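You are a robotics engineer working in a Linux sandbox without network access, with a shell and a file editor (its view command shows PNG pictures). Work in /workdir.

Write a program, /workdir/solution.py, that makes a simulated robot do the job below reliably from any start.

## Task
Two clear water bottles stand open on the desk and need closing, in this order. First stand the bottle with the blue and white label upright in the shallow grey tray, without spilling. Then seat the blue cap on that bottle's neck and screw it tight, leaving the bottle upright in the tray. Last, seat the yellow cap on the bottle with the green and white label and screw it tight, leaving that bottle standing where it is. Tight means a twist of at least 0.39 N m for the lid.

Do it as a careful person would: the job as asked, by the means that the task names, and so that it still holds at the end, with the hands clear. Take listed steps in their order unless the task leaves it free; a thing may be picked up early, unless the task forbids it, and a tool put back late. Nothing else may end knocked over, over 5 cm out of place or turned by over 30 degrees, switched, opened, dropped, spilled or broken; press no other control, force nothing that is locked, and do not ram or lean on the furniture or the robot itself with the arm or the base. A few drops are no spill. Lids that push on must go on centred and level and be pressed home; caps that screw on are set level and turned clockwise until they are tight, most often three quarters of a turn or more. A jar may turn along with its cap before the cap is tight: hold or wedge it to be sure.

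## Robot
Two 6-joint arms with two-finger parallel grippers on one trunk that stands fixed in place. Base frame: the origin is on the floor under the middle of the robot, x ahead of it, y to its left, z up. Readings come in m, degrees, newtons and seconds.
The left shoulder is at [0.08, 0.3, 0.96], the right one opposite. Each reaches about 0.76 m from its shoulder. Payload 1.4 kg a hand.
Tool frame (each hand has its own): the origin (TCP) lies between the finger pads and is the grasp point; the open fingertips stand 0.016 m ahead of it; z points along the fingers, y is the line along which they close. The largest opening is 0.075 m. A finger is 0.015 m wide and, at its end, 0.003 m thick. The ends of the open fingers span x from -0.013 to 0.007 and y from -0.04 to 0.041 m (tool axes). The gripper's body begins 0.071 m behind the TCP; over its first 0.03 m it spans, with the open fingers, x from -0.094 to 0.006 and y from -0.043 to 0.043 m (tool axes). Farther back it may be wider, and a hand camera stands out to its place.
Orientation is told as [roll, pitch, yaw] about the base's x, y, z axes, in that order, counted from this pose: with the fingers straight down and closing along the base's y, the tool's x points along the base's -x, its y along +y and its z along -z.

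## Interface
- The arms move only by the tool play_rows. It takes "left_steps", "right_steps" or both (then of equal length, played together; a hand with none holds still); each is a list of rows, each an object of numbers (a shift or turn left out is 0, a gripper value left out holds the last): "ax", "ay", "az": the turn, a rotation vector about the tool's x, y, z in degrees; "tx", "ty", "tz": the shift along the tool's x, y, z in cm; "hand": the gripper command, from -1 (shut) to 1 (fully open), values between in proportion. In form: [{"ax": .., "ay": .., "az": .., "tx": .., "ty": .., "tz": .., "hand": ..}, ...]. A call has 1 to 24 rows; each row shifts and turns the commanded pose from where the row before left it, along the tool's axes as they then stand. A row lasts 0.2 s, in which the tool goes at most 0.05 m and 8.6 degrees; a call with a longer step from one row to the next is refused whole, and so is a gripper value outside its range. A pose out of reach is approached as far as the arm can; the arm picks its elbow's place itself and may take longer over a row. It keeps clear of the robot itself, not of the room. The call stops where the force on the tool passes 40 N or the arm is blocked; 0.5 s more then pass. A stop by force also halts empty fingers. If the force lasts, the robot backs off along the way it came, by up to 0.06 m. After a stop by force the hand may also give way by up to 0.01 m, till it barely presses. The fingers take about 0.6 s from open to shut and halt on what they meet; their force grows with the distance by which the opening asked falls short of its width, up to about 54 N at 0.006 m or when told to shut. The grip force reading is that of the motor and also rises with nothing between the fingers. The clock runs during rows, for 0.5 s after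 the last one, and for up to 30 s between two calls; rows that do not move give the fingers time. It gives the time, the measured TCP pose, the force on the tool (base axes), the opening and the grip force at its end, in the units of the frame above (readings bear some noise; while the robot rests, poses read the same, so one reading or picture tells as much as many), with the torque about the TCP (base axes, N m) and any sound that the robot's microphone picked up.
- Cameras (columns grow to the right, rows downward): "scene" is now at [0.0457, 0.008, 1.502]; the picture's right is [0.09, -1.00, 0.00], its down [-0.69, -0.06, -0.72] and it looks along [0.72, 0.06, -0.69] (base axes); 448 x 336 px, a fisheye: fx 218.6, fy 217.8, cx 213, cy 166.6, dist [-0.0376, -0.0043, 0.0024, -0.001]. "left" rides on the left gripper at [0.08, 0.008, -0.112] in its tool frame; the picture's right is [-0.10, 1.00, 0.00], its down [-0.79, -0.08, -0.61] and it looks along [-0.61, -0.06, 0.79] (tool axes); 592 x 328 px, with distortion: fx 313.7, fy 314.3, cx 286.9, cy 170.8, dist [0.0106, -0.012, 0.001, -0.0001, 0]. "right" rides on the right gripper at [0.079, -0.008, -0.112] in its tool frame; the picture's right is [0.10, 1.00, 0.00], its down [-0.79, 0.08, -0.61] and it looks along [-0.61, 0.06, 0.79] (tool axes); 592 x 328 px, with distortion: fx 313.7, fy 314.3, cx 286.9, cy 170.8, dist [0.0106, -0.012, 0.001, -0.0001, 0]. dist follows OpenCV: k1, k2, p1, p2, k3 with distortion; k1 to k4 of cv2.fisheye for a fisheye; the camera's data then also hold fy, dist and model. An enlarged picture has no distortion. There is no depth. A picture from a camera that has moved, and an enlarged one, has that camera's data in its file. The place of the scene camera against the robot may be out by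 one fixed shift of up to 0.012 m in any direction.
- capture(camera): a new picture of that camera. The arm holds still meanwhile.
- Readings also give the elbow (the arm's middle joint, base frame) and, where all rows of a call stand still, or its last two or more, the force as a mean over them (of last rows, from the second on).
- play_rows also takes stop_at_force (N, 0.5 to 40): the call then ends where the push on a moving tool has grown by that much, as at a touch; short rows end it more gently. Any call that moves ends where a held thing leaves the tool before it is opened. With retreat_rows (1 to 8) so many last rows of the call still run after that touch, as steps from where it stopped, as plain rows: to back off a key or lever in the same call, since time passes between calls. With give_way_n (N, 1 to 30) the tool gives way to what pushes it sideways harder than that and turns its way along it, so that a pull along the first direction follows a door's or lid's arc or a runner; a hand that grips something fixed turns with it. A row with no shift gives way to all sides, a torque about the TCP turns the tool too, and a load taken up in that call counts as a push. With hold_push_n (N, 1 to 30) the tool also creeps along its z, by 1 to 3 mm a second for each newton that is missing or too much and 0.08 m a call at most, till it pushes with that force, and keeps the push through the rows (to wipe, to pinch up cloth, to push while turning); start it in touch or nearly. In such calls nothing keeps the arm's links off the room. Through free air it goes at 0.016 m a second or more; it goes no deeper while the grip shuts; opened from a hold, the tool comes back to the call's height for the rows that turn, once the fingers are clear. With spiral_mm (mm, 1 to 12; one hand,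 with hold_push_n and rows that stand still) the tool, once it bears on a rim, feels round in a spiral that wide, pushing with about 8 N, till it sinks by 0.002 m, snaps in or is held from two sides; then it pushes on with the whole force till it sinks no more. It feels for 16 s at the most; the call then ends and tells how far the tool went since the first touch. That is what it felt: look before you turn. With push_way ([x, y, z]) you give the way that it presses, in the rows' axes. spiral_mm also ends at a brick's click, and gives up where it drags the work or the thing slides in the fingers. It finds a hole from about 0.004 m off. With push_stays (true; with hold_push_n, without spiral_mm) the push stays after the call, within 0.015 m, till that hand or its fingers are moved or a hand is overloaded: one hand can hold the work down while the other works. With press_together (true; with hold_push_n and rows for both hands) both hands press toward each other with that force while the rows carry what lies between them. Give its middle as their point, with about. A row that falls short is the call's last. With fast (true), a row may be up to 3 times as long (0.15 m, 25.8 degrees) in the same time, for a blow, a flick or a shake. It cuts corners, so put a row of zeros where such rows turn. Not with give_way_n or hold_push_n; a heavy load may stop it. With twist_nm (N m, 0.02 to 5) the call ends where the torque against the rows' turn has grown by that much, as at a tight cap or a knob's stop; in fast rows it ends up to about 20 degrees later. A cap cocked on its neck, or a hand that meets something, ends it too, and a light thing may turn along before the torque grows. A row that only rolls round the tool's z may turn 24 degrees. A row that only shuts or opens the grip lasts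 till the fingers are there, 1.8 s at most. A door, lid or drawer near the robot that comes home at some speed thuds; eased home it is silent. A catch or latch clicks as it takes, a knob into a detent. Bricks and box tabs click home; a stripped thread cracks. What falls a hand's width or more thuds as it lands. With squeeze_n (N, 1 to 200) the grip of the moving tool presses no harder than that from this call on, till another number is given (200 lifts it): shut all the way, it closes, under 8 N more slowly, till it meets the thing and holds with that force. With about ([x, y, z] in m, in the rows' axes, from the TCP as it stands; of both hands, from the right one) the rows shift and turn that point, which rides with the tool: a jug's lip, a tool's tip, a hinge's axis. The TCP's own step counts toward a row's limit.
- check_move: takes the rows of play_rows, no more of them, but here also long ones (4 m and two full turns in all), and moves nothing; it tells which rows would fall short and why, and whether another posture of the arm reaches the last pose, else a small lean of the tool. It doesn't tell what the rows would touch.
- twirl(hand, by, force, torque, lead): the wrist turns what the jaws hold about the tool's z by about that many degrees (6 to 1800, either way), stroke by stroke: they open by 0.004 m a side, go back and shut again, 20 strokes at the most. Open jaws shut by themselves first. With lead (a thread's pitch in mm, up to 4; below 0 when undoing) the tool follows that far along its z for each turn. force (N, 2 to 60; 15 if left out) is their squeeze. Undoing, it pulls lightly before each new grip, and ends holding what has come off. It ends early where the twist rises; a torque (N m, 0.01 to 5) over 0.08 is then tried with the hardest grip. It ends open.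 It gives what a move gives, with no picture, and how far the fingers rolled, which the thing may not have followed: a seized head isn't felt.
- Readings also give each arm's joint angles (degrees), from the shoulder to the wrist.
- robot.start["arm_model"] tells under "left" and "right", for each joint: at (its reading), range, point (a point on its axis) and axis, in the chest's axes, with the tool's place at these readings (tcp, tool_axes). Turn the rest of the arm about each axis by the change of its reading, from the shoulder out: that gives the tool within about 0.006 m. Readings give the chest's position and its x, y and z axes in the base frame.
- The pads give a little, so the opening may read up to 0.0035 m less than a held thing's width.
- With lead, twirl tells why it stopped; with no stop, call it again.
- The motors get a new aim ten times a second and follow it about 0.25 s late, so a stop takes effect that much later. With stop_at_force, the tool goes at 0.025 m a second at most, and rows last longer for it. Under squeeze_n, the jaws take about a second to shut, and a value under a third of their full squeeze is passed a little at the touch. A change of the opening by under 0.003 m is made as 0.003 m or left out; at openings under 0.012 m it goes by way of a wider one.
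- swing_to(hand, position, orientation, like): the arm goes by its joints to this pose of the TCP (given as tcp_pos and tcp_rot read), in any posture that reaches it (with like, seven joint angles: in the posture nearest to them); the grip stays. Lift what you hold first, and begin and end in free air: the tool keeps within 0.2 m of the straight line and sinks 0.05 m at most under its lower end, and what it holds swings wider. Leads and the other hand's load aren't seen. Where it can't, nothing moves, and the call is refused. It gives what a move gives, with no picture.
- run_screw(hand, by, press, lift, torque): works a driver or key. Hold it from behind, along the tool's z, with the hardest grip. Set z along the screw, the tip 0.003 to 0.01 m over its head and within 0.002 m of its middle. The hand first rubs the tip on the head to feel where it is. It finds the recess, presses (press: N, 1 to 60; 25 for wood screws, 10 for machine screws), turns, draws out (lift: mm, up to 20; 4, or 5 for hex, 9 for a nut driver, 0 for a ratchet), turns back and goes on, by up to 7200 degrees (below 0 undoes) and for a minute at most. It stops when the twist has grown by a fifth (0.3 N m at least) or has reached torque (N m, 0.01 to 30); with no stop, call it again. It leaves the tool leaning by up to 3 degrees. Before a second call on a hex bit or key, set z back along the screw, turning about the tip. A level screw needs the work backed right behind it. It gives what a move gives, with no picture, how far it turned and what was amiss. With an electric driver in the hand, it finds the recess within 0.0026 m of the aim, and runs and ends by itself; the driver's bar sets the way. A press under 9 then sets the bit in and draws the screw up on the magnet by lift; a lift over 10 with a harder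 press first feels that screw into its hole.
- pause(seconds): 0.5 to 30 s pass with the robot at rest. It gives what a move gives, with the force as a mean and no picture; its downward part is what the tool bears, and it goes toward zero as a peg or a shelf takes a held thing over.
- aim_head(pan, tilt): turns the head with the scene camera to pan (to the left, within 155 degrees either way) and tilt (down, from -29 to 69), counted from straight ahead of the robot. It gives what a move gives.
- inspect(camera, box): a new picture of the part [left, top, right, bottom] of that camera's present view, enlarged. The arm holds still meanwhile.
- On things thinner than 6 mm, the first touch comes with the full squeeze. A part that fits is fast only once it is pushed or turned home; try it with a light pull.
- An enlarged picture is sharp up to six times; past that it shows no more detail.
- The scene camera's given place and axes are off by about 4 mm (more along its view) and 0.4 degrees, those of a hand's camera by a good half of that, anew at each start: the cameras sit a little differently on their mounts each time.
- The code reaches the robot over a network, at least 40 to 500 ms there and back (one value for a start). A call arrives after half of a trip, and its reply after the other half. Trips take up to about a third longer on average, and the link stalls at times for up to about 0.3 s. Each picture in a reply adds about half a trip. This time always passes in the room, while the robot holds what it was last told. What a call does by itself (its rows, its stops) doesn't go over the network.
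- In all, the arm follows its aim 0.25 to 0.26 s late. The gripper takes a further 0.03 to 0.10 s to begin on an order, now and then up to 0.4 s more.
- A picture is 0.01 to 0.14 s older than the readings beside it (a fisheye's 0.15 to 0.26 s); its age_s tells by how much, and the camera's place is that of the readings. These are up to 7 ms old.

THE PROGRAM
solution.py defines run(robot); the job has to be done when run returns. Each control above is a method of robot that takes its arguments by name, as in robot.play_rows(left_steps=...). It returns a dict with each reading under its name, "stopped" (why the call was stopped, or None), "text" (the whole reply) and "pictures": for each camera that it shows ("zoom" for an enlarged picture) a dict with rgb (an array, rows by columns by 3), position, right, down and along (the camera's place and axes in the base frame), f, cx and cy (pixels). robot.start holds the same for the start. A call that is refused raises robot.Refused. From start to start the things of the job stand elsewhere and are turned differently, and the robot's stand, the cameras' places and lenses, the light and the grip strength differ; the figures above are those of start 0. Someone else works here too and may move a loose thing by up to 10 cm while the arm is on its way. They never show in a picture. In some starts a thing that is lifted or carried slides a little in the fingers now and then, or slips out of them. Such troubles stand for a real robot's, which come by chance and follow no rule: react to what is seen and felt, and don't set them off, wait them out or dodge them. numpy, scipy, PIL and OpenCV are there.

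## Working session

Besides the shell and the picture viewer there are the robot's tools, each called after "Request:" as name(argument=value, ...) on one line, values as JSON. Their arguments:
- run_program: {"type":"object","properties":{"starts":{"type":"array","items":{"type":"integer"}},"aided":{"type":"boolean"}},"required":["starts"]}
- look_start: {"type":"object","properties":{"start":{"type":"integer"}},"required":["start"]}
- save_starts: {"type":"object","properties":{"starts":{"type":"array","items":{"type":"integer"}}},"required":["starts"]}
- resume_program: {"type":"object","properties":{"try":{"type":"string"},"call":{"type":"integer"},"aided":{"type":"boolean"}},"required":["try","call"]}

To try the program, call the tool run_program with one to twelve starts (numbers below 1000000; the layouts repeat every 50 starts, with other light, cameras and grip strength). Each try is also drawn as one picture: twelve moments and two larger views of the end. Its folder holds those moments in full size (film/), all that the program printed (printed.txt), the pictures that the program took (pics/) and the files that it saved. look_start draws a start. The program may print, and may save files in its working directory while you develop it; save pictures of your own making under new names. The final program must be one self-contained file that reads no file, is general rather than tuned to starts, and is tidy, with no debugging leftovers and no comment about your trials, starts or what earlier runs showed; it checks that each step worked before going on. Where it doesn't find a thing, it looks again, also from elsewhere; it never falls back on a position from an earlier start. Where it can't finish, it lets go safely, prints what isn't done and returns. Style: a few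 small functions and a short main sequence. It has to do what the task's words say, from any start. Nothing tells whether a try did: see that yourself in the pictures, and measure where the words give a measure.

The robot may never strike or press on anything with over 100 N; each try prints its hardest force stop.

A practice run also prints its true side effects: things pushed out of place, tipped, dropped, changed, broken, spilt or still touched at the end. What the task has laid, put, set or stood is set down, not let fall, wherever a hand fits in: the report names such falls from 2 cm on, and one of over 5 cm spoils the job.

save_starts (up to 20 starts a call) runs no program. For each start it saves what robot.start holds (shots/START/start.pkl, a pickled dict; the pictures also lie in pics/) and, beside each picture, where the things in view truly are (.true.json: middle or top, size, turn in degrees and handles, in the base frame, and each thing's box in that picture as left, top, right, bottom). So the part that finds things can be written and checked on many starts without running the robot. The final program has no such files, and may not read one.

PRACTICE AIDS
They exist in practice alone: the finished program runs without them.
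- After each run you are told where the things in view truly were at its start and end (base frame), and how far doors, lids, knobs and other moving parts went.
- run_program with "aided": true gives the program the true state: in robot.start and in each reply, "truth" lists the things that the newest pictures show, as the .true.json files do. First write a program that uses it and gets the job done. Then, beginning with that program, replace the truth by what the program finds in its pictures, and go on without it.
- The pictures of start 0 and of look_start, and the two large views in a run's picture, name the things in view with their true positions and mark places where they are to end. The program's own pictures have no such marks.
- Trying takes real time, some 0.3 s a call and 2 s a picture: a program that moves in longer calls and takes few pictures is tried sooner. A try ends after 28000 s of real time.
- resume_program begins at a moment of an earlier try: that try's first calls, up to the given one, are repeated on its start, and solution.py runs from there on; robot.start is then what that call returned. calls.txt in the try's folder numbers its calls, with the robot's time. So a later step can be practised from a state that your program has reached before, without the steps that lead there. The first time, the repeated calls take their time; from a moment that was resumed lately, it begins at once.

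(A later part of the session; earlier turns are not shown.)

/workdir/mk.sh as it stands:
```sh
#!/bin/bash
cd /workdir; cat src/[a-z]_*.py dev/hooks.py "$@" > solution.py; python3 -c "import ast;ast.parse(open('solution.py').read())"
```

```bash
cd /workdir; cat src/i_close.py src/j_main.py dev/hooks.py dev/s11.py
```

```text
# ---------------------------------------------------------------- closing a bottle

STROKE, TWIST, HOLD_DOWN = 50, 0.6, 4.0  # degrees, N m, N
ON_RIM, DOWN, SHUT = 0.0205, 0.0165, 0.012  # the cap's middle over the ring's: on the rim, at most seated and shut
TOO_FAR = {'blue': 0.0, 'yellow': 0.007}  # the pale ring looks smaller than it is, and so farther off
USUAL_HOLD = np.array([0.001, 0.0, 0.013])


def over_neck(ring, held, heading, rise):
    axes = tool_axes(heading, LEAN)
    return ring + rise * UP - axes @ held, axes


def plan_closing(driver, label):
    """The heading at which the driving hand begins its strokes, and the other hand's heading and hold."""
    rig, holder = driver.rig, OTHER[driver.side]
    foot, plans = rig.feet[label], []
    holds = sorted(((score, heading, hold) for hold in HOLDS
                    for score, heading in hold_options(holder, foot, hold, rig.obstacles(holder, but=label))))
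    for score, heading, hold in holds[-30:]:
        holding = arm_balls(holder, joints_for(holder, [hold_pose(foot, heading, hold)]), WIDE)[0]
        for off in range(-50, 51, 10):
            start = bearing(driver.side, foot) + off + STROKE / 2
            poses = [over_neck(foot + RING_Z * UP, USUAL_HOLD, start - part * STROKE, rise)
                     for part in (0, 0.5, 1) for rise in (0, 0.05)]
            turning = merit(driver.side, poses, NARROW, np.vstack(rig.bottles(label) + [holding])) - 1e-4 * abs(off)
            plans.append((min(score, turning) + 0.2 * (score + turning), start, heading, hold))
    log('close plan', round(max(plans)[0], 4), round(max(plans)[1] - bearing(driver.side, foot) - STROKE / 2), round(max(plans)[2] - bearing(holder, foot)), max(plans)[3])
    if max(plans)[0] < TIGHTEST:
        raise Trouble(f'there is no room to close the {label} bottle')
    return max(plans)[1:]


def hold_down(arm, label, heading, hold):
    grip_bottle(arm, label, heading, hold)
    arm.bear(-HOLD_DOWN)


def beside_neck(ring, held, heading):
    """A pose near the neck from which the held cap does not hide it."""
    return shifted(over_neck(ring, held, heading, 0.05), 0.05 * level(heading + 90) - 0.03 * level(heading))


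def line_up(arm, tone, ring, held, heading):
    """Brings the cap over the neck, guided by the hand's camera; gives its middle in the tool frame."""
    check_cap_held(arm, tone)
    arm.home_in('ring', tone, ring, beside_neck(ring, held, heading), over_neck(ring, held, heading, 0.037), 0.25)
    check_cap_held(arm, tone)
    return arm.in_hand(arm.see('cap', tone, arm.point(held), 0, 0.01, 10)[0])


def ring_from_cap(arm, tone, held):
    """The way from the held cap to the ring, taken to be equally far ahead, and the line of sight to the ring."""
    check_cap_held(arm, tone)
    place = arm.point(held)
    view = arm.rig.look(arm.side, place - 0.01 * UP, 0.036)
    cap, up, quality = fit(view, partial(cap_shape, tone), place, view.box(place, 0, 0.008) * [[0], [1], [0.35]], 10, FINE)
    box = view.facing(cap[None], UP)[0] * [[0], [0.008], [0.012]]
    ring, _, edges = fit(view, partial(ring_shape, tone), cap - 0.0185 * UP, box, 3, FINE)
    log(f'  gap [{LAST["spy"].n}] left/down', mm([(cap - ring) @ view.facing(cap[None], UP)[0][1] * -1, (cap - ring)[2]]), 'cap', mm(cap - place), np.degrees(up[:2]).round(1), quality.round(2), edges.round(2), 'z', mm(place[2]), 'miss', mm(arm.aim[0] - arm.pose[0]))
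    if min(quality.mean(), edges.mean()) < 0.2:
        raise Trouble(f'the {tone} cap is not over the neck')
    return ring - cap, unit(ring - view.position)


def rub(arm, centre):
    """Bears down harder and goes round in shrinking circles, twisting the cap to and fro about its middle."""
    pose = shifted(arm.aim, -0.008 * UP)
    way = [shifted(swung(pose, centre, 10 * np.sin(11 * np.pi * t)), 0.008 * min(8 * t, 1 - t) * level(1080 * t))
           for t in np.linspace(0, 1, 46)]
    arm.play(arm.joints_at(way))


def stroke(arm, centre, home):
    """Turns the cap clockwise about its middle, which ends over `home`; says whether it came tight."""
    drift = (home - centre) * [1, 1, 0] - 0.002 * UP
    way = [shifted(swung(arm.aim, centre, -t * STROKE), t * drift) for t in np.linspace(0, 1, 14)[1:]]
    return arm.play(arm.joints_at(way), twist_nm=TWIST)


def catches(arm, tone, held):
    """Gives the cap a first turn and a light pull; says whether it stays down."""
    centre, height = arm.point(held), arm.pose[0][2]
    arm.go(shifted(arm.pose, -0.006 * UP), 0.002)
    stroke(arm, centre, centre)
    arm.shift((height + 0.016 - arm.aim[0][2]) * UP, 0.004)
    log('  pulled', mm(arm.pose[0][2] - height))
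    if -ring_from_cap(arm, tone, held)[0][2] > DOWN:
        return False
    arm.shift(-0.018 * UP, 0.004)
    return True


def seat(arm, tone, ring, held, heading):
    """Sets the cap down and rubs it round until it drops onto the neck; gives its middle once the thread holds it.

    One camera tells distance poorly, but a cap that rests on the rim is at a known height over the ring,
    which fixes the ring on its line of sight.
    """
    aim, rim = ring - TOO_FAR[tone] * level(heading), 0.0
    for _ in range(9):
        arm.reach(over_neck(aim, held, heading, ON_RIM + 0.008), 0.0015)
        arm.go(over_neck(aim, held, heading, ON_RIM + 0.002), 0.002)
        arm.land()
        rim = max(rim, arm.point(held)[2]); log('  landed', mm(arm.point(held)[2]), mm(arm.aim[0] - arm.pose[0]))
        rub(arm, arm.point(held))
        way, sight = ring_from_cap(arm, tone, held); peek(arm.rig, 'sweep', ring, [], heading)
        centre = arm.point(held)
        if -way[2] < DOWN and np.linalg.norm(way[:2]) < 0.003 and catches(arm, tone, held):
            return centre
        arm.shift((rim + 0.008 - centre[2] + arm.pose[0][2] - arm.aim[0][2]) * UP, 0.004)
        aim = aim + way - sight * (way[2] + ON_RIM) / sight[2]
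        aim[2] = rim - ON_RIM
    raise Trouble(f'the {tone} cap does not go onto the neck')


def regrip(arm, tone, centre, heading):
    """Lets go of the cap, swings back to the heading and takes it again; gives its middle, also in the tool frame."""
    arm.grip(NARROW + 0.006)
    grasp = cap_pose(centre - 0.003 * UP, heading, LEAN)
    angle = np.degrees(turn_of(arm.aim[1] @ grasp[1].T)[2])
    arm.play(arm.joints_at([swung(grasp, centre, t * angle) for t in np.linspace(1, 0, 8)]))
    centre, _ = arm.see('cap', tone, centre, 0.003, 0.01)
    arm.reach(cap_pose(centre - 0.003 * UP, heading, LEAN), 0.0015)
    held = arm.in_hand(centre) * [1, 0, 1]
    arm.grip(0, squeeze_n=200)
    check_cap_held(arm, tone)
    return centre, held


def screw_tight(arm, tone, home, heading):
    """Turns the cap stroke by stroke until the twist stops two strokes running; says whether it is right down."""
    peek(arm.rig, 'seated', arm.pose[0], arm.rig.arms.values(), heading)
    centre, was_tight = home, False
    for _ in range(14):
        centre, held = regrip(arm, tone, centre, heading); before = arm.pose[1]
        tight = stroke(arm, centre, home)
        log('  stroke', round(-np.degrees(turn_of(arm.pose[1] @ before.T)[2])), tight, arm.read('gripper_width')); peek(arm.rig, 'turned', home, arm.rig.arms.values(), heading)
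        if tight and was_tight:
            return -ring_from_cap(arm, tone, held)[0][2] < SHUT
        if tight:
            arm.rig.arms[OTHER[arm.side]].bear(-HOLD_DOWN)  # the stop has ended its push
        was_tight = tight
    raise Trouble(f'the {tone} cap does not come tight')


def close_bottle(label, rig):
    """Seats a bottle's cap, unless it sits there already, and screws it tight while the other hand holds the bottle."""
    tone, views = CAP_OF[label], survey(rig)
    leftmost = max(rig.feet, key=lambda name: rig.feet[name][1])
    driver = rig.arms['left' if label == leftmost else 'right']
    holder = rig.arms[OTHER[driver.side]]
    ring = rig.feet[label] + (RING_Z + (TRAY_FLOOR if label == 'blue' else 0)) * UP
    start, heading, hold = plan_closing(driver, label)
    if label in rig.capped:
        hold_down(holder, label, heading, hold)
        centre = ring + SHUT * UP
        come_to_cap(driver, tone, centre, start, LEAN)
    else:
        held = fetch_cap(driver, tone, views)
        driver.travel(driver.joints_at([beside_neck(ring, held, start)])[0])
        hold_down(holder, label, heading, hold)
        centre = seat(driver, tone, ring, line_up(driver, tone, ring, held, start), start)
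        rig.capped.add(label)
        driver.cap_from = None
    return screw_tight(driver, tone, centre, start)


# ---------------------------------------------------------------- the job

def clear_hand(arm):
    """Lays down or lets go of what the hand holds, and parks the arm."""
    if arm.cap_from is not None and holds_cap(arm):
        put_cap(arm, *arm.cap_from)
    elif at_bottle(arm):
        release_bottle(arm)
    elif np.abs(arm.target[1:4] - PARK[1:4]).max() > 1:
        arm.grip(NARROW + 0.006)
        arm.shift(-0.04 * arm.aim[1][:, 2])
    arm.cap_from = None
    arm.park()
    return True


def attempt(rig, action, tries):
    """Does an action until it reports success, and says whether it did."""
    for _ in range(tries):
        try:
            if action():
                return True
        except (Trouble, rig.robot.Refused) as trouble:
            print('trouble:', trouble); log('TROUBLE', trouble)
    return False


def with_clear_hands(rig, step):
    """Does a step and, however it goes, clears both hands after it."""
    try:
        return step(rig)
    finally:
        for arm in sorted(rig.arms.values(), key=at_bottle):
            attempt(rig, partial(clear_hand, arm), 3)


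def run(robot):
    rig = Rig(robot)
    steps = [('get a clear view of the desk', Rig.unfold),
             ('stand the blue bottle in the tray', stand_in_tray),
             ('close the blue bottle', partial(close_bottle, 'blue')),
             ('leave the blue bottle upright in the tray', stand_in_tray),
             ('close the green bottle', partial(close_bottle, 'green'))]
    while steps and attempt(rig, partial(with_clear_hands, rig, steps[0][1]), 7):
        steps.pop(0)
    print('not done: ' + '; '.join(name for name, _ in steps) if steps else 'all done'); peek(rig, 'end', rig.feet.get('green', UP) + RING_Z * UP)


# ================= practice logging (not part of the program)
import pickle,sys,traceback
_log=open('log.txt','w'); LOG=[]; TAG=['']; LAST={}
np.set_printoptions(precision=4,suppress=True,linewidth=220)
def log(*a): print(*a,file=_log,flush=True)
def mm(v): return np.round(1000*np.asarray(v,float),1)
class Spy:
    def __init__(s,robot): s._r=robot; s.start=robot.start; s.Refused=robot.Refused; s.n=0; LAST['reply']=robot.start; LAST['spy']=s
    def __getattr__(s,name):
        f=getattr(s._r,name)
        def call(**k):
            r=f(**k); s.n+=1; LAST['clock']=r.get('clock',LAST.get('clock'))
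            if 'left_tcp_pos' in r: LAST['reply']=r
            if r.get('pictures'):
                fr=sys._getframe(1); names=[]
                while fr and len(names)<4: names.append(fr.f_code.co_name); fr=fr.f_back
                LAST['truth']=r.get('truth')
                for key,pic in r['pictures'].items():
                    LOG.append(dict(tag=TAG[0] or '/'.join(n for n in names[::-1] if n not in('look','<listcomp>','run','_run')),n=s.n,cam=k.get('camera'),pic=pic,truth=r.get('truth'),read={a:b for a,b in LAST['reply'].items() if a not in('pictures','truth','text')}))
            else:
                extra=[l for l in r.get('text','').split('\n') if not l.startswith(('clock','left_','right_','chest','head')) and 'joints allow' not in l]
                if extra: log(f'  [{s.n}]',name,' | '.join(extra)[:330])
            return r
        return call
def true(name,p):
    ts=[t for t in (LAST.get('truth') or []) if t['name']==name and 'centre' in t]
    return min(ts,key=lambda t:np.linalg.norm(np.array(t['centre'])-p)) if ts else dict(centre=[np.nan]*3,tilt=-1,yaw=0,foot_top_z=[0,0])
def wrap(f):
    def g(robot):
        AIDED[0]=bool(robot.start.get('truth'))
        try: f(Spy(robot))
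        except Exception: log(traceback.format_exc()); print('CRASH',traceback.format_exc()[-90:])
        finally: log('end clock',LAST.get('clock'),'calls',LAST['spy'].n); pickle.dump(LOG,open('log.pkl','wb'))
    return g

def peek(g,tag,place,arms=(),heading=0):
    if not AIDED[0]: return
    if tag!='sweep' or not LAST.get('truth') or np.isnan(true('lid',place)['centre'][0]): TAG[0]='peek '+tag; g.look('scene',place,.06); TAG[0]=''
    b=true('water bottle',place); c=true('lid',place); bc=np.array(b['centre']); cc=np.array(c['centre']); d=cc-bc
    log(f'  PEEK {tag} [{LAST["spy"].n}] bottle',mm(bc),'tilt',b['tilt'],'yaw',b['yaw'],'| cap along/left/rise',mm([d@level(heading),d@level(heading+90),d[2]-.095]),'tilt',c['tilt'],'rel',(c['yaw']-b['yaw'])%360,*[f'| {a.side[0]} miss {mm(a.aim[0]-a.pose[0])}' for a in arms])
def peek2(g,look=False):
    if not AIDED[0]: return
    if look: TAG[0]='peek'; g.look('scene',np.array([.48,-.08,.85]),.25); TAG[0]=''
    t=true('grey battery tray',np.zeros(3)); b=true('water bottle',np.array([.45,-.25,.86]))
    log('  PEEK bottle-tray',mm(np.array(b['centre'])-t['centre']),'tilt',b['tilt'],b['foot_top_z'])
AIDED=[False]
run=wrap(run)
```

```bash
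cd /workdir; ./mk.sh dev/s11.py; wc -l solution.py; ls runs | tail -3
```

```text
1219 solution.py
037_start21
037_start50
037_start73
```

Request:
run_program(starts=[125,122,107,8,16,3,12,154,172,176,177,179], aided=true)

```text
start 125: the program ran to its end; ended at 588 s after 368 calls; force stops 0; side effects: none; picture: runs/038_start125/film.png
truly, at the start (base frame, m): water bottle middle [0.532, -0.059, 0.866], turned 57.0 degrees; grey battery tray top [0.43, -0.16, 0.763], turned 0.0 degrees; water bottle middle [0.498, 0.084, 0.866], turned -78.0 degrees; lid middle [0.53, -0.24, 0.766], turned -90.0 degrees; lid middle [0.53, 0.23, 0.766], turned -90.0 degrees; grey battery tray middle [0.43, -0.16, 0.766], turned 0.0 degrees; yellow bell button middle [0.702, 0.273, 0.779], slid to -0.0 (shut 0.0, open 0.002); soldering iron middle [0.711, -0.205, 0.799], turned -90.0 degrees; transistor bag middle [0.657, 0.5, 0.765]; steel board holder middle [0.645, -0.085, 0.767], turned -90.0 degrees; soldering iron rest middle [0.71, -0.19, 0.783], turned -90.0 degrees; experiment board middle [0.75, 0.31, 0.78], turned -87.0 degrees; yellow battery tester middle [0.695, 0.105, 0.774], turned -94.0 degrees; top desk drawer middle [0.535, -0.569, 0.618], slid to 0.0 (shut 0.0, open 0.36); empty white reel middle [0.585, -0.645, 0.772], turned -70.0 degrees; blue nine volt battery middle [0.797, 0.411, 0.801], turned -87.0 degrees
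truly, at the end (base frame, m): water bottle middle [0.438, -0.167, 0.87], turned 47.0 degrees; grey battery tray top [0.433, -0.161, 0.763], turned 0.0 degrees; water bottle middle [0.495, 0.089, 0.866], turned -66.0 degrees; lid middle [0.438, -0.167, 0.974], turned -56.0 degrees; lid middle [0.495, 0.089, 0.97], turned 12.0 degrees; grey battery tray middle [0.433, -0.161, 0.766], turned 0.0 degrees
truly, parts that move: yellow bell button slides from 0 (shut) to 2 (open) mm: -0 at the start, -0 to -0 on the way, -0 at the end; top desk drawer slides from 0 (shut) to 360 (open) mm: 0 at the start, 0 to 0 on the way, 0 at the end; yellow propeller turns from 0 (shut) to 360 (open) degrees: -0 at the start, -0 to -0 on the way, -0 at the end; first bay contact spring slides from 0 (shut) to 2 (open) mm: -0 at the start, -0 to -0 on the way, -0 at the end; test button slides from 0 (shut) to 2 (open) mm: -0 at the start, -0 to -0 on the way, -0 at the end; second bay contact spring slides from 0 (shut) to 2 (open) mm: -0 at the start, -0 to -0 on the way, -0 at the end; tester contact spring slides from 0 (shut) to 2 (open) mm: -0 at the start, -0 to -0 on the way, -0 at the end; enter key slides from 0 (shut) to 2 (open) mm: -0 at the start, -0 to -0 on the way, -0 at the end
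all done

start 122: the program ran to its end; ended at 507 s after 318 calls; force stops 0; side effects: none; picture: runs/038_start122/film.png
truly, at the start (base frame, m): water bottle middle [0.593, 0.037, 0.866], turned -162.0 degrees; grey battery tray top [0.48, -0.16, 0.763], turned 0.0 degrees; water bottle middle [0.457, 0.13, 0.866], turned 67.0 degrees; grey battery tray middle [0.48, -0.16, 0.766], turned 0.0 degrees; lid middle [0.58, -0.24, 0.766], turned -90.0 degrees; lid middle [0.58, 0.23, 0.766], turned -90.0 degrees; soldering iron middle [0.761, -0.205, 0.799], turned -90.0 degrees; green practice board middle [0.695, -0.085, 0.774], turned -90.0 degrees; steel board holder middle [0.695, -0.085, 0.767], turned -90.0 degrees; transistor bag middle [0.707, 0.5, 0.765]; soldering iron rest middle [0.76, -0.19, 0.783], turned -90.0 degrees; test button middle [0.726, 0.088, 0.78], slid to -0.0 (shut 0.0, open 0.002); yellow battery tester middle [0.745, 0.105, 0.774], turned -94.0 degrees; experiment board middle [0.8, 0.31, 0.78], turned -87.0 degrees; top desk drawer middle [0.585, -0.569, 0.618], slid to 0.0 (shut 0.0, open 0.36); empty white reel middle [0.635, -0.645, 0.772], turned -70.0 degrees
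truly, at the end (base frame, m): water bottle middle [0.484, -0.171, 0.87], turned 173.0 degrees; grey battery tray top [0.48, -0.166, 0.763], turned -1.0 degrees; water bottle middle [0.45, 0.138, 0.866], turned 67.0 degrees; lid middle [0.484, -0.171, 0.974], turned -33.0 degrees; lid middle [0.45, 0.138, 0.97], turned 21.0 degrees; grey battery tray middle [0.48, -0.166, 0.766], turned -1.0 degrees
truly, parts that move: test button slides from 0 (shut) to 2 (open) mm: -0 at the start, -0 to -0 on the way, -0 at the end; top desk drawer slides from 0 (shut) to 360 (open) mm: 0 at the start, 0 to 0 on the way, 0 at the end; first bay contact spring slides from 0 (shut) to 2 (open) mm: -0 at the start, -0 to -0 on the way, -0 at the end; yellow bell button slides from 0 (shut) to 2 (open) mm: -0 at the start, -0 to -0 on the way, -0 at the end; yellow propeller turns from 0 (shut) to 360 (open) degrees: -0 at the start, -0 to -0 on the way, -0 at the end; servo dial turns from 0 (shut) to 180 (open) degrees: 0 at the start, 0 to 0 on the way, 0 at the end; second bay contact spring slides from 0 (shut) to 2 (open) mm: -0 at the start, -0 to -0 on the way, -0 at the end; tester contact spring slides from 0 (shut) to 2 (open) mm: -0 at the start, -0 to -0 on the way, -0 at the end
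all done

start 107: the program ran to its end; ended at 593 s after 367 calls; force stops 0; side effects: none; picture: runs/038_start107/film.png
truly, at the start (base frame, m): water bottle middle [0.505, 0.068, 0.866], turned 39.0 degrees; grey battery tray top [0.43, -0.11, 0.763], turned 0.0 degrees; water bottle middle [0.457, 0.325, 0.866], turned -19.0 degrees; lid middle [0.53, -0.19, 0.766], turned -90.0 degrees; grey battery tray middle [0.43, -0.11, 0.766], turned 0.0 degrees; lid middle [0.53, 0.28, 0.766], turned -90.0 degrees; soldering iron middle [0.711, -0.155, 0.799], turned -90.0 degrees; empty white reel middle [0.585, -0.595, 0.772], turned -70.0 degrees; soldering iron rest middle [0.71, -0.14, 0.783], turned -90.0 degrees; top desk drawer middle [0.535, -0.519, 0.618], slid to 0.0 (shut 0.0, open 0.36); green practice board middle [0.645, -0.035, 0.774], turned -90.0 degrees; steel board holder middle [0.645, -0.035, 0.767], turned -90.0 degrees; test button middle [0.676, 0.138, 0.78], slid to -0.0 (shut 0.0, open 0.002); kitchen scale middle [0.76, -0.47, 0.769], turned -90.0 degrees; yellow battery tester middle [0.695, 0.155, 0.774], turned -94.0 degrees; soldering iron lead middle [0.823, -0.284, 0.766]
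truly, at the end (base frame, m): water bottle middle [0.433, -0.114, 0.87], turned 17.0 degrees; water bottle middle [0.456, 0.337, 0.866], turned -41.0 degrees; lid middle [0.456, 0.337, 0.97], turned -158.0 degrees; lid middle [0.433, -0.114, 0.974], turned -55.0 degrees; grey battery tray middle [0.431, -0.108, 0.766], turned 0.0 degrees
truly, parts that move: top desk drawer slides from 0 (shut) to 360 (open) mm: 0 at the start, 0 to 0 on the way, 0 at the end; test button slides from 0 (shut) to 2 (open) mm: -0 at the start, -0 to -0 on the way, -0 at the end; yellow propeller turns from 0 (shut) to 360 (open) degrees: -0 at the start, -0 to -0 on the way, -0 at the end; servo dial turns from 0 (shut) to 180 (open) degrees: 0 at the start, 0 to 0 on the way, 0 at the end; motor switch slides from 0 (shut) to 12 (open) mm: 0 at the start, 0 to 0 on the way, 0 at the end; servo arm turns from 0 (shut) to 180 (open) degrees: 0 at the start, 0 to 0 on the way, 0 at the end; second bay contact spring slides from 0 (shut) to 2 (open) mm: -0 at the start, -0 to -0 on the way, -0 at the end; first bay contact spring slides from 0 (shut) to 2 (open) mm: -0 at the start, -0 to -0 on the way, -0 at the end
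trouble: the blue bottle slid in the fingers
all done

start 8: the program ran to its end; ended at 584 s after 335 calls; force stops 0; side effects: none; picture: runs/038_start8/film.png
truly, at the start (base frame, m): water bottle middle [0.535, -0.001, 0.866], turned -100.0 degrees; grey battery tray top [0.43, -0.11, 0.763], turned 0.0 degrees; water bottle middle [0.428, 0.276, 0.866], turned -39.0 degrees; grey battery tray middle [0.43, -0.11, 0.766], turned 0.0 degrees; lid middle [0.53, 0.28, 0.766], turned -90.0 degrees; soldering iron middle [0.711, -0.155, 0.799], turned -90.0 degrees; empty white reel middle [0.585, -0.595, 0.772], turned -70.0 degrees; soldering iron rest middle [0.71, -0.14, 0.783], turned -90.0 degrees; top desk drawer middle [0.535, -0.519, 0.618], slid to 0.0 (shut 0.0, open 0.36); green practice board middle [0.645, -0.035, 0.774], turned -90.0 degrees; steel board holder middle [0.645, -0.035, 0.767], turned -90.0 degrees; kitchen scale middle [0.76, -0.47, 0.769], turned -90.0 degrees; yellow battery tester middle [0.695, 0.155, 0.774], turned -94.0 degrees; soldering iron lead middle [0.823, -0.284, 0.766]
truly, at the end (base frame, m): water bottle middle [0.442, -0.128, 0.87], turned -122.0 degrees; grey battery tray top [0.434, -0.127, 0.763], turned -4.0 degrees; water bottle middle [0.423, 0.285, 0.866], turned -39.0 degrees; lid middle [0.423, 0.285, 0.97], turned -40.0 degrees; lid middle [0.442, -0.128, 0.974], turned -62.0 degrees; grey battery tray middle [0.434, -0.127, 0.766], turned -4.0 degrees
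truly, parts that move: top desk drawer slides from 0 (shut) to 360 (open) mm: 0 at the start, 0 to 0 on the way, 0 at the end; second bay contact spring slides from 0 (shut) to 2 (open) mm: -0 at the start, -0 to -0 on the way, -0 at the end; first bay contact spring slides from 0 (shut) to 2 (open) mm: -0 at the start, -0 to -0 on the way, -0 at the end; test button slides from 0 (shut) to 2 (open) mm: -0 at the start, -0 to -0 on the way, -0 at the end; yellow bell button slides from 0 (shut) to 2 (open) mm: -0 at the start, -0 to -0 on the way, -0 at the end; yellow propeller turns from 0 (shut) to 360 (open) degrees: -0 at the start, -0 to -0 on the way, -0 at the end; soldering switch slides from 0 (shut) to 12 (open) mm: 0 at the start, 0 to 0 on the way, 0 at the end; servo arm turns from 0 (shut) to 180 (open) degrees: 0 at the start, 0 to 0 on the way, 0 at the end
all done

start 16: the program ran to its end; ended at 727 s after 447 calls; force stops 0; side effects: none; picture: runs/038_start16/film.png
truly, at the start (base frame, m): water bottle middle [0.469, 0.127, 0.866], turned 67.0 degrees; grey battery tray top [0.38, -0.16, 0.763], turned 0.0 degrees; water bottle middle [0.401, 0.251, 0.866], turned 144.0 degrees; lid middle [0.48, 0.23, 0.766], turned -90.0 degrees; lid middle [0.48, -0.24, 0.766], turned -90.0 degrees; servo dial middle [0.652, 0.32, 0.79], turned to 0.0 degrees (shut 0.0, open 180.0); grey battery tray middle [0.38, -0.16, 0.766], turned 0.0 degrees; yellow bell button middle [0.652, 0.273, 0.779], slid to -0.0 (shut 0.0, open 0.002); motor switch middle [0.643, 0.369, 0.782], slid to 0.0 (shut 0.0, open 0.012); experiment board middle [0.7, 0.31, 0.78], turned -87.0 degrees; transistor bag middle [0.607, 0.5, 0.765];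 test button middle [0.626, 0.088, 0.78], slid to -0.0 (shut 0.0, open 0.002); yellow battery tester middle [0.645, 0.105, 0.774], turned -94.0 degrees; servo arm middle [0.755, 0.285, 0.798], turned to 0.0 degrees (shut 0.0, open 180.0); yellow propeller middle [0.75, 0.22, 0.806], turned to -0.0 degrees (shut 0.0, open 360.0); soldering iron middle [0.661, -0.205, 0.799], turned -90.0 degrees
truly, at the end (base frame, m): water bottle middle [0.377, -0.169, 0.87], turned 41.0 degrees; water bottle middle [0.4, 0.25, 0.866], turned 142.0 degrees; lid middle [0.487, 0.238, 0.766], turned -90.0 degrees; yellow bell button middle [0.652, 0.273, 0.779], slid to -0.0 (shut 0.0, open 0.002); servo dial middle [0.652, 0.32, 0.79], turned to 0.0 degrees (shut 0.0, open 180.0); motor switch middle [0.643, 0.369, 0.782], slid to 0.0 (shut 0.0, open 0.012); test button middle [0.626, 0.088, 0.78], slid to -0.0 (shut 0.0, open 0.002); yellow battery tester middle [0.645, 0.105, 0.774], turned -94.0 degrees; lid middle [0.377, -0.169, 0.974], turned -60.0 degrees; board power switch middle [0.641, 0.407, 0.782], slid to 0.0 (shut 0.0, open 0.012); experiment board middle [0.7, 0.31, 0.78], turned -87.0 degrees; yellow propeller middle [0.75, 0.22, 0.806], turned to -0.0 degrees (shut 0.0, open 360.0); servo arm middle [0.755, 0.285, 0.798], turned to 0.0 degrees (shut 0.0, open 180.0); transistor bag middle [0.607, 0.5, 0.765]; red led module middle [0.827, 0.25, 0.766], turned -90.0 degrees; green practice board middle [0.595, -0.085, 0.774], turned -90.0 degrees
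truly, parts that move: servo dial turns from 0 (shut) to 180 (open) degrees: 0 at the start, 0 to 0 on the way, 0 at the end; yellow bell button slides from 0 (shut) to 2 (open) mm: -0 at the start, -0 to -0 on the way, -0 at the end; motor switch slides from 0 (shut) to 12 (open) mm: 0 at the start, 0 to 0 on the way, 0 at the end; test button slides from 0 (shut) to 2 (open) mm: -0 at the start, -0 to -0 on the way, -0 at the end; servo arm turns from 0 (shut) to 180 (open) degrees: 0 at the start, 0 to 0 on the way, 0 at the end; yellow propeller turns from 0 (shut) to 360 (open) degrees: -0 at the start, -0 to -0 on the way, -0 at the end; kitchen scale tare button slides from 0 (shut) to 2 (open) mm: -0 at the start, -0 to -0 on the way, -0 at the end; top desk drawer slides from 0 (shut) to 360 (open) mm: 0 at the start, 0 to 0 on the way, 0 at the end
trouble: the left arm fell short
trouble: the left arm fell short
trouble: the left arm fell short
trouble: the left arm fell short
trouble: the left arm fell short
trouble: the left arm fell short
trouble: the left arm fell short
trouble: the left arm fell short
trouble: the left arm fell short
trouble: the left arm fell short
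trouble: the left arm fell short
trouble: the left arm fell short
trouble: the left arm fell short
trouble: the left arm fell short
trouble: the left arm fell short
trouble: the left arm fell short
trouble: the left arm fell short
trouble: the left arm fell short
trouble: the left arm fell short
trouble: the left arm fell short
trouble: the left arm fell short
trouble: the left arm fell short
trouble: the left arm fell short
trouble: the left arm fell short
trouble: the left arm fell short
trouble: the left arm fell short
trouble: the left arm fell short
trouble: the left arm fell short
not done: close the green bottle

start 3: the program ran to its end; ended at 482 s after 349 calls; force stops 0; side effects: none; picture: runs/038_start3/film.png
truly, at the start (base frame, m): water bottle middle [0.575, 0.022, 0.866], turned -130.0 degrees; grey battery tray top [0.48, -0.16, 0.763], turned 0.0 degrees; water bottle middle [0.453, 0.296, 0.866], turned 95.0 degrees; grey battery tray middle [0.48, -0.16, 0.766], turned 0.0 degrees; lid middle [0.58, -0.24, 0.766], turned -90.0 degrees; lid middle [0.58, 0.23, 0.766], turned -90.0 degrees; soldering iron middle [0.761, -0.205, 0.799], turned -90.0 degrees; green practice board middle [0.695, -0.085, 0.774], turned -90.0 degrees; steel board holder middle [0.695, -0.085, 0.767], turned -90.0 degrees; soldering iron rest middle [0.76, -0.19, 0.783], turned -90.0 degrees; top desk drawer middle [0.585, -0.569, 0.618], slid to 0.0 (shut 0.0, open 0.36); empty white reel middle [0.635, -0.645, 0.772], turned -70.0 degrees; kitchen scale tare button middle [0.724, -0.575, 0.779], slid to -0.0 (shut 0.0, open 0.002)
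truly, at the end (base frame, m): water bottle middle [0.486, -0.165, 0.87], turned -155.0 degrees; grey battery tray top [0.481, -0.16, 0.763], turned 0.0 degrees; water bottle middle [0.449, 0.305, 0.866], turned 104.0 degrees; lid middle [0.449, 0.305, 0.97], turned -32.0 degrees; lid middle [0.486, -0.165, 0.974], turned -31.0 degrees; grey battery tray middle [0.481, -0.16, 0.766], turned 0.0 degrees
truly, parts that move: top desk drawer slides from 0 (shut) to 360 (open) mm: 0 at the start, 0 to 0 on the way, 0 at the end; kitchen scale tare button slides from 0 (shut) to 2 (open) mm: -0 at the start, -0 to -0 on the way, -0 at the end; test button slides from 0 (shut) to 2 (open) mm: -0 at the start, -0 to -0 on the way, -0 at the end; servo dial turns from 0 (shut) to 180 (open) degrees: 0 at the start, 0 to 0 on the way, 0 at the end; yellow bell button slides from 0 (shut) to 2 (open) mm: -0 at the start, -0 to -0 on the way, -0 at the end; yellow propeller turns from 0 (shut) to 360 (open) degrees: -0 at the start, -0 to -0 on the way, -0 at the end; second bay contact spring slides from 0 (shut) to 2 (open) mm: -0 at the start, -0 to -0 on the way, -0 at the end; first bay contact spring slides from 0 (shut) to 2 (open) mm: -0 at the start, -0 to -0 on the way, -0 at the end
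trouble: the blue bottle slid in the fingers
all done

start 12: the program ran to its end; ended at 468 s after 332 calls; force stops 0; side effects: none; picture: runs/038_start12/film.png
truly, at the start (base frame, m): water bottle middle [0.53, 0.104, 0.866], turned 22.0 degrees; grey battery tray top [0.43, -0.16, 0.763], turned 0.0 degrees; water bottle middle [0.41, 0.178, 0.866], turned 123.0 degrees; lid middle [0.53, -0.24, 0.766], turned -90.0 degrees; lid middle [0.53, 0.23, 0.766], turned -90.0 degrees; grey battery tray middle [0.43, -0.16, 0.766], turned 0.0 degrees; yellow bell button middle [0.702, 0.273, 0.779], slid to -0.0 (shut 0.0, open 0.002); soldering iron middle [0.711, -0.205, 0.799], turned -90.0 degrees; green practice board middle [0.645, -0.085, 0.774], turned -90.0 degrees; transistor bag middle [0.657, 0.5, 0.765]; steel board holder middle [0.645, -0.085, 0.767], turned -90.0 degrees; soldering iron rest middle [0.71, -0.19, 0.783], turned -90.0 degrees; test button middle [0.676, 0.088, 0.78], slid to -0.0 (shut 0.0, open 0.002); experiment board middle [0.75, 0.31, 0.78], turned -87.0 degrees; yellow battery tester middle [0.695, 0.105, 0.774], turned -94.0 degrees; top desk drawer middle [0.535, -0.569, 0.618], slid to 0.0 (shut 0.0, open 0.36)
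truly, at the end (base frame, m): water bottle middle [0.441, -0.167, 0.87], turned -7.0 degrees; grey battery tray top [0.435, -0.166, 0.763], turned -1.0 degrees; water bottle middle [0.4, 0.185, 0.866], turned 133.0 degrees; lid middle [0.4, 0.185, 0.97], turned 68.0 degrees; lid middle [0.441, -0.167, 0.974], turned -67.0 degrees; grey battery tray middle [0.435, -0.166, 0.766], turned -1.0 degrees
truly, parts that move: yellow bell button slides from 0 (shut) to 2 (open) mm: -0 at the start, -0 to -0 on the way, -0 at the end; test button slides from 0 (shut) to 2 (open) mm: -0 at the start, -0 to -0 on the way, -0 at the end; top desk drawer slides from 0 (shut) to 360 (open) mm: 0 at the start, 0 to 0 on the way, 0 at the end; tester contact spring slides from 0 (shut) to 2 (open) mm: -0 at the start, -0 to -0 on the way, -0 at the end; yellow propeller turns from 0 (shut) to 360 (open) degrees: -0 at the start, -0 to -0 on the way, -0 at the end; servo dial turns from 0 (shut) to 180 (open) degrees: 0 at the start, 0 to 0 on the way, 0 at the end; motor switch slides from 0 (shut) to 12 (open) mm: 0 at the start, 0 to 0 on the way, 0 at the end; servo arm turns from 0 (shut) to 180 (open) degrees: 0 at the start, 0 to 0 on the way, 0 at the end
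all done

start 154: the program ran to its end; ended at 517 s after 353 calls; force stops 0; side effects: none; picture: runs/038_start154/film.png
truly, at the start (base frame, m): water bottle middle [0.633, 0.148, 0.866], turned 75.0 degrees; grey battery tray top [0.48, -0.11, 0.763], turned 0.0 degrees; water bottle middle [0.505, 0.327, 0.866], turned -41.0 degrees; grey battery tray middle [0.48, -0.11, 0.766], turned 0.0 degrees; lid middle [0.58, -0.19, 0.766], turned -90.0 degrees; lid middle [0.58, 0.28, 0.766], turned -90.0 degrees; soldering iron middle [0.761, -0.155, 0.799], turned -90.0 degrees; top desk drawer middle [0.585, -0.519, 0.618], slid to 0.0 (shut 0.0, open 0.36); empty white reel middle [0.635, -0.595, 0.772], turned -70.0 degrees; soldering iron rest middle [0.76, -0.14, 0.783], turned -90.0 degrees; green practice board middle [0.695, -0.035, 0.774], turned -90.0 degrees; steel board holder middle [0.695, -0.035, 0.767], turned -90.0 degrees
truly, at the end (base frame, m): water bottle middle [0.49, -0.119, 0.87], turned -40.0 degrees; grey battery tray top [0.483, -0.114, 0.763], turned -1.0 degrees; water bottle middle [0.502, 0.328, 0.866], turned -43.0 degrees; lid middle [0.502, 0.328, 0.97], turned -137.0 degrees; lid middle [0.49, -0.119, 0.974], turned -10.0 degrees; grey battery tray middle [0.483, -0.114, 0.766], turned -1.0 degrees
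truly, parts that move: top desk drawer slides from 0 (shut) to 360 (open) mm: 0 at the start, 0 to 0 on the way, 0 at the end; test button slides from 0 (shut) to 2 (open) mm: -0 at the start, -0 to -0 on the way, -0 at the end; first bay contact spring slides from 0 (shut) to 2 (open) mm: -0 at the start, -0 to -0 on the way, -0 at the end; second bay contact spring slides from 0 (shut) to 2 (open) mm: -0 at the start, -0 to -0 on the way, -0 at the end; servo dial turns from 0 (shut) to 180 (open) degrees: 0 at the start, 0 to 0 on the way, 0 at the end; yellow bell button slides from 0 (shut) to 2 (open) mm: -0 at the start, -0 to -0 on the way, -0 at the end; motor switch slides from 0 (shut) to 12 (open) mm: 0 at the start, 0 to 0 on the way, 0 at the end; yellow propeller turns from 0 (shut) to 360 (open) degrees: -0 at the start, -0 to -0 on the way, -0 at the end
all done

start 172: the program ran to its end; ended at 501 s after 314 calls; force stops 0; side effects: none; picture: runs/038_start172/film.png
truly, at the start (base frame, m): water bottle middle [0.593, 0.037, 0.866], turned -162.0 degrees; grey battery tray top [0.48, -0.16, 0.763], turned 0.0 degrees; water bottle middle [0.457, 0.13, 0.866], turned 67.0 degrees; grey battery tray middle [0.48, -0.16, 0.766], turned 0.0 degrees; lid middle [0.58, -0.24, 0.766], turned -90.0 degrees; lid middle [0.58, 0.23, 0.766], turned -90.0 degrees; soldering iron middle [0.761, -0.205, 0.799], turned -90.0 degrees; green practice board middle [0.695, -0.085, 0.774], turned -90.0 degrees; steel board holder middle [0.695, -0.085, 0.767], turned -90.0 degrees; soldering iron rest middle [0.76, -0.19, 0.783], turned -90.0 degrees; test button middle [0.726, 0.088, 0.78], slid to -0.0 (shut 0.0, open 0.002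); yellow battery tester middle [0.745, 0.105, 0.774], turned -94.0 degrees; experiment board middle [0.8, 0.31, 0.78], turned -87.0 degrees; top desk drawer middle [0.585, -0.569, 0.618], slid to 0.0 (shut 0.0, open 0.36); empty white reel middle [0.635, -0.645, 0.772], turned -70.0 degrees
truly, at the end (base frame, m): water bottle middle [0.479, -0.168, 0.87], turned 173.0 degrees; grey battery tray top [0.481, -0.162, 0.763], turned 0.0 degrees; water bottle middle [0.455, 0.136, 0.866], turned 67.0 degrees; lid middle [0.479, -0.168, 0.974], turned -11.0 degrees; lid middle [0.455, 0.136, 0.97], turned 21.0 degrees; grey battery tray middle [0.481, -0.162, 0.766], turned 0.0 degrees
truly, parts that move: test button slides from 0 (shut) to 2 (open) mm: -0 at the start, -0 to -0 on the way, -0 at the end; top desk drawer slides from 0 (shut) to 360 (open) mm: 0 at the start, 0 to 0 on the way, 0 at the end; yellow bell button slides from 0 (shut) to 2 (open) mm: -0 at the start, -0 to -0 on the way, -0 at the end; yellow propeller turns from 0 (shut) to 360 (open) degrees: -0 at the start, -0 to -0 on the way, -0 at the end; servo dial turns from 0 (shut) to 180 (open) degrees: 0 at the start, 0 to 0 on the way, 0 at the end; servo arm turns from 0 (shut) to 180 (open) degrees: 0 at the start, 0 to 0 on the way, 0 at the end; second bay contact spring slides from 0 (shut) to 2 (open) mm: -0 at the start, -0 to -0 on the way, -0 at the end; first bay contact spring slides from 0 (shut) to 2 (open) mm: -0 at the start, -0 to -0 on the way, -0 at the end
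all done

start 176: the program ran to its end; ended at 562 s after 316 calls; force stops 0; side effects: none; picture: runs/038_start176/film.png
truly, at the start (base frame, m): water bottle middle [0.539, 0.113, 0.866], turned -82.0 degrees; grey battery tray top [0.43, -0.11, 0.763], turned 0.0 degrees; water bottle middle [0.387, 0.245, 0.866], turned 111.0 degrees; lid middle [0.53, 0.28, 0.766], turned -90.0 degrees; lid middle [0.53, -0.19, 0.766], turned -90.0 degrees; grey battery tray middle [0.43, -0.11, 0.766], turned 0.0 degrees; yellow bell button middle [0.702, 0.323, 0.779], slid to -0.0 (shut 0.0, open 0.002); servo dial middle [0.702, 0.37, 0.79], turned to 0.0 degrees (shut 0.0, open 180.0); test button middle [0.676, 0.138, 0.78], slid to -0.0 (shut 0.0, open 0.002); yellow battery tester middle [0.695, 0.155, 0.774], turned -94.0 degrees; experiment board middle [0.75, 0.36, 0.78], turned -87.0 degrees; yellow propeller middle [0.8, 0.27, 0.806], turned to -0.0 degrees (shut 0.0, open 360.0); transistor bag middle [0.657, 0.55, 0.765]; soldering iron middle [0.711, -0.155, 0.799], turned -90.0 degrees; empty white reel middle [0.585, -0.595, 0.772], turned -70.0 degrees; soldering iron rest middle [0.71, -0.14, 0.783], turned -90.0 degrees
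truly, at the end (base frame, m): water bottle middle [0.432, -0.123, 0.87], turned -107.0 degrees; water bottle middle [0.378, 0.256, 0.866], turned 112.0 degrees; lid middle [0.378, 0.256, 0.97], turned 68.0 degrees; lid middle [0.432, -0.123, 0.974], turned -61.0 degrees; grey battery tray middle [0.429, -0.123, 0.766], turned -3.0 degrees
truly, parts that move: yellow bell button slides from 0 (shut) to 2 (open) mm: -0 at the start, -0 to -0 on the way, -0 at the end; servo dial turns from 0 (shut) to 180 (open) degrees: 0 at the start, 0 to 0 on the way, 0 at the end; test button slides from 0 (shut) to 2 (open) mm: -0 at the start, -0 to -0 on the way, -0 at the end; yellow propeller turns from 0 (shut) to 360 (open) degrees: -0 at the start, -0 to -0 on the way, -0 at the end; top desk drawer slides from 0 (shut) to 360 (open) mm: 0 at the start, 0 to 0 on the way, 0 at the end; tester contact spring slides from 0 (shut) to 2 (open) mm: -0 at the start, -0 to -0 on the way, -0 at the end; second bay contact spring slides from 0 (shut) to 2 (open) mm: -0 at the start, -0 to -0 on the way, -0 at the end; first bay contact spring slides from 0 (shut) to 2 (open) mm: -0 at the start, -0 to -0 on the way, -0 at the end
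all done

start 177: the program ran to its end; ended at 493 s after 308 calls; force stops 0; side effects: none; picture: runs/038_start177/film.png
truly, at the start (base frame, m): water bottle middle [0.512, -0.049, 0.866], turned 112.0 degrees; grey battery tray top [0.43, -0.16, 0.763], turned 0.0 degrees; water bottle middle [0.482, 0.082, 0.866], turned -28.0 degrees; lid middle [0.53, -0.24, 0.766], turned -90.0 degrees; grey battery tray middle [0.43, -0.16, 0.766], turned 0.0 degrees; lid middle [0.53, 0.23, 0.766], turned -90.0 degrees; yellow bell button middle [0.702, 0.273, 0.779], slid to -0.0 (shut 0.0, open 0.002); soldering iron middle [0.711, -0.205, 0.799], turned -90.0 degrees; green practice board middle [0.645, -0.085, 0.774], turned -90.0 degrees; steel board holder middle [0.645, -0.085, 0.767], turned -90.0 degrees; soldering iron rest middle [0.71, -0.19, 0.783], turned -90.0 degrees; test button middle [0.676, 0.088, 0.78], slid to -0.0 (shut 0.0, open 0.002); experiment board middle [0.75, 0.31, 0.78], turned -87.0 degrees; yellow battery tester middle [0.695, 0.105, 0.774], turned -94.0 degrees; top desk drawer middle [0.535, -0.569, 0.618], slid to 0.0 (shut 0.0, open 0.36); kitchen scale tare button middle [0.674, -0.575, 0.779], slid to -0.0 (shut 0.0, open 0.002)
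truly, at the end (base frame, m): water bottle middle [0.433, -0.173, 0.87], turned 108.0 degrees; grey battery tray top [0.426, -0.17, 0.763], turned -1.0 degrees; water bottle middle [0.477, 0.096, 0.866], turned -27.0 degrees; lid middle [0.433, -0.173, 0.974], turned -55.0 degrees; lid middle [0.477, 0.096, 0.97], turned 11.0 degrees; grey battery tray middle [0.426, -0.17, 0.766], turned -1.0 degrees
truly, parts that move: yellow bell button slides from 0 (shut) to 2 (open) mm: -0 at the start, -0 to -0 on the way, -0 at the end; test button slides from 0 (shut) to 2 (open) mm: -0 at the start, -0 to -0 on the way, -0 at the end; top desk drawer slides from 0 (shut) to 360 (open) mm: 0 at the start, 0 to 0 on the way, 0 at the end; kitchen scale tare button slides from 0 (shut) to 2 (open) mm: -0 at the start, -0 to -0 on the way, -0 at the end; second bay contact spring slides from 0 (shut) to 2 (open) mm: -0 at the start, -0 to -0 on the way, -0 at the end; first bay contact spring slides from 0 (shut) to 2 (open) mm: -0 at the start, -0 to -0 on the way, -0 at the end; yellow propeller turns from 0 (shut) to 360 (open) degrees: -0 at the start, -0 to -0 on the way, -0 at the end; tester contact spring slides from 0 (shut) to 2 (open) mm: -0 at the start, -0 to -0 on the way, -0 at the end
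all done

start 179: the program ran to its end; ended at 477 s after 309 calls; force stops 0; side effects: none; picture: runs/038_start179/film.png
truly, at the start (base frame, m): water bottle middle [0.555, 0.016, 0.866], turned 179.0 degrees; grey battery tray top [0.38, -0.16, 0.763], turned 0.0 degrees; water bottle middle [0.465, 0.113, 0.866], turned 132.0 degrees; lid middle [0.48, -0.24, 0.766], turned -90.0 degrees; lid middle [0.48, 0.23, 0.766], turned -90.0 degrees; grey battery tray middle [0.38, -0.16, 0.766], turned 0.0 degrees; motor switch middle [0.643, 0.369, 0.782], slid to 0.0 (shut 0.0, open 0.012); yellow bell button middle [0.652, 0.273, 0.779], slid to -0.0 (shut 0.0, open 0.002); soldering iron middle [0.661, -0.205, 0.799], turned -90.0 degrees; soldering iron rest middle [0.66, -0.19, 0.783], turned -90.0 degrees; green practice board middle [0.595, -0.085, 0.774], turned -90.0 degrees; transistor bag middle [0.607, 0.5, 0.765]; steel board holder middle [0.595, -0.085, 0.767], turned -90.0 degrees; experiment board middle [0.7, 0.31, 0.78], turned -87.0 degrees; yellow battery tester middle [0.645, 0.105, 0.774], turned -94.0 degrees; kitchen scale tare button middle [0.624, -0.575, 0.779], slid to -0.0 (shut 0.0, open 0.002)
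truly, at the end (base frame, m): water bottle middle [0.387, -0.169, 0.87], turned -176.0 degrees; grey battery tray top [0.382, -0.164, 0.763], turned -1.0 degrees; water bottle middle [0.463, 0.12, 0.866], turned 132.0 degrees; lid middle [0.387, -0.169, 0.974], turned -55.0 degrees; lid middle [0.463, 0.12, 0.97], turned 59.0 degrees; grey battery tray middle [0.382, -0.164, 0.766], turned -1.0 degrees; motor switch middle [0.643, 0.369, 0.782], slid to 0.0 (shut 0.0, open 0.012); transistor bag middle [0.607, 0.5, 0.765]; soldering iron middle [0.661, -0.205, 0.799], turned -90.0 degrees; yellow bell button middle [0.652, 0.273, 0.779], slid to -0.0 (shut 0.0, open 0.002)
truly, parts that move: motor switch slides from 0 (shut) to 12 (open) mm: 0 at the start, 0 to 0 on the way, 0 at the end; yellow bell button slides from 0 (shut) to 2 (open) mm: -0 at the start, -0 to -0 on the way, -0 at the end; kitchen scale tare button slides from 0 (shut) to 2 (open) mm: -0 at the start, -0 to -0 on the way, -0 at the end; top desk drawer slides from 0 (shut) to 360 (open) mm: 0 at the start, 0 to 0 on the way, 0 at the end; board power switch slides from 0 (shut) to 12 (open) mm: 0 at the start, 0 to 0 on the way, 0 at the end; servo dial turns from 0 (shut) to 180 (open) degrees: 0 at the start, 0 to 0 on the way, 0 at the end; yellow propeller turns from 0 (shut) to 360 (open) degrees: -0 at the start, -0 to -0 on the way, -0 at the end; servo arm turns from 0 (shut) to 180 (open) degrees: 0 at the start, 0 to 0 on the way, 0 at the end
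all done
```

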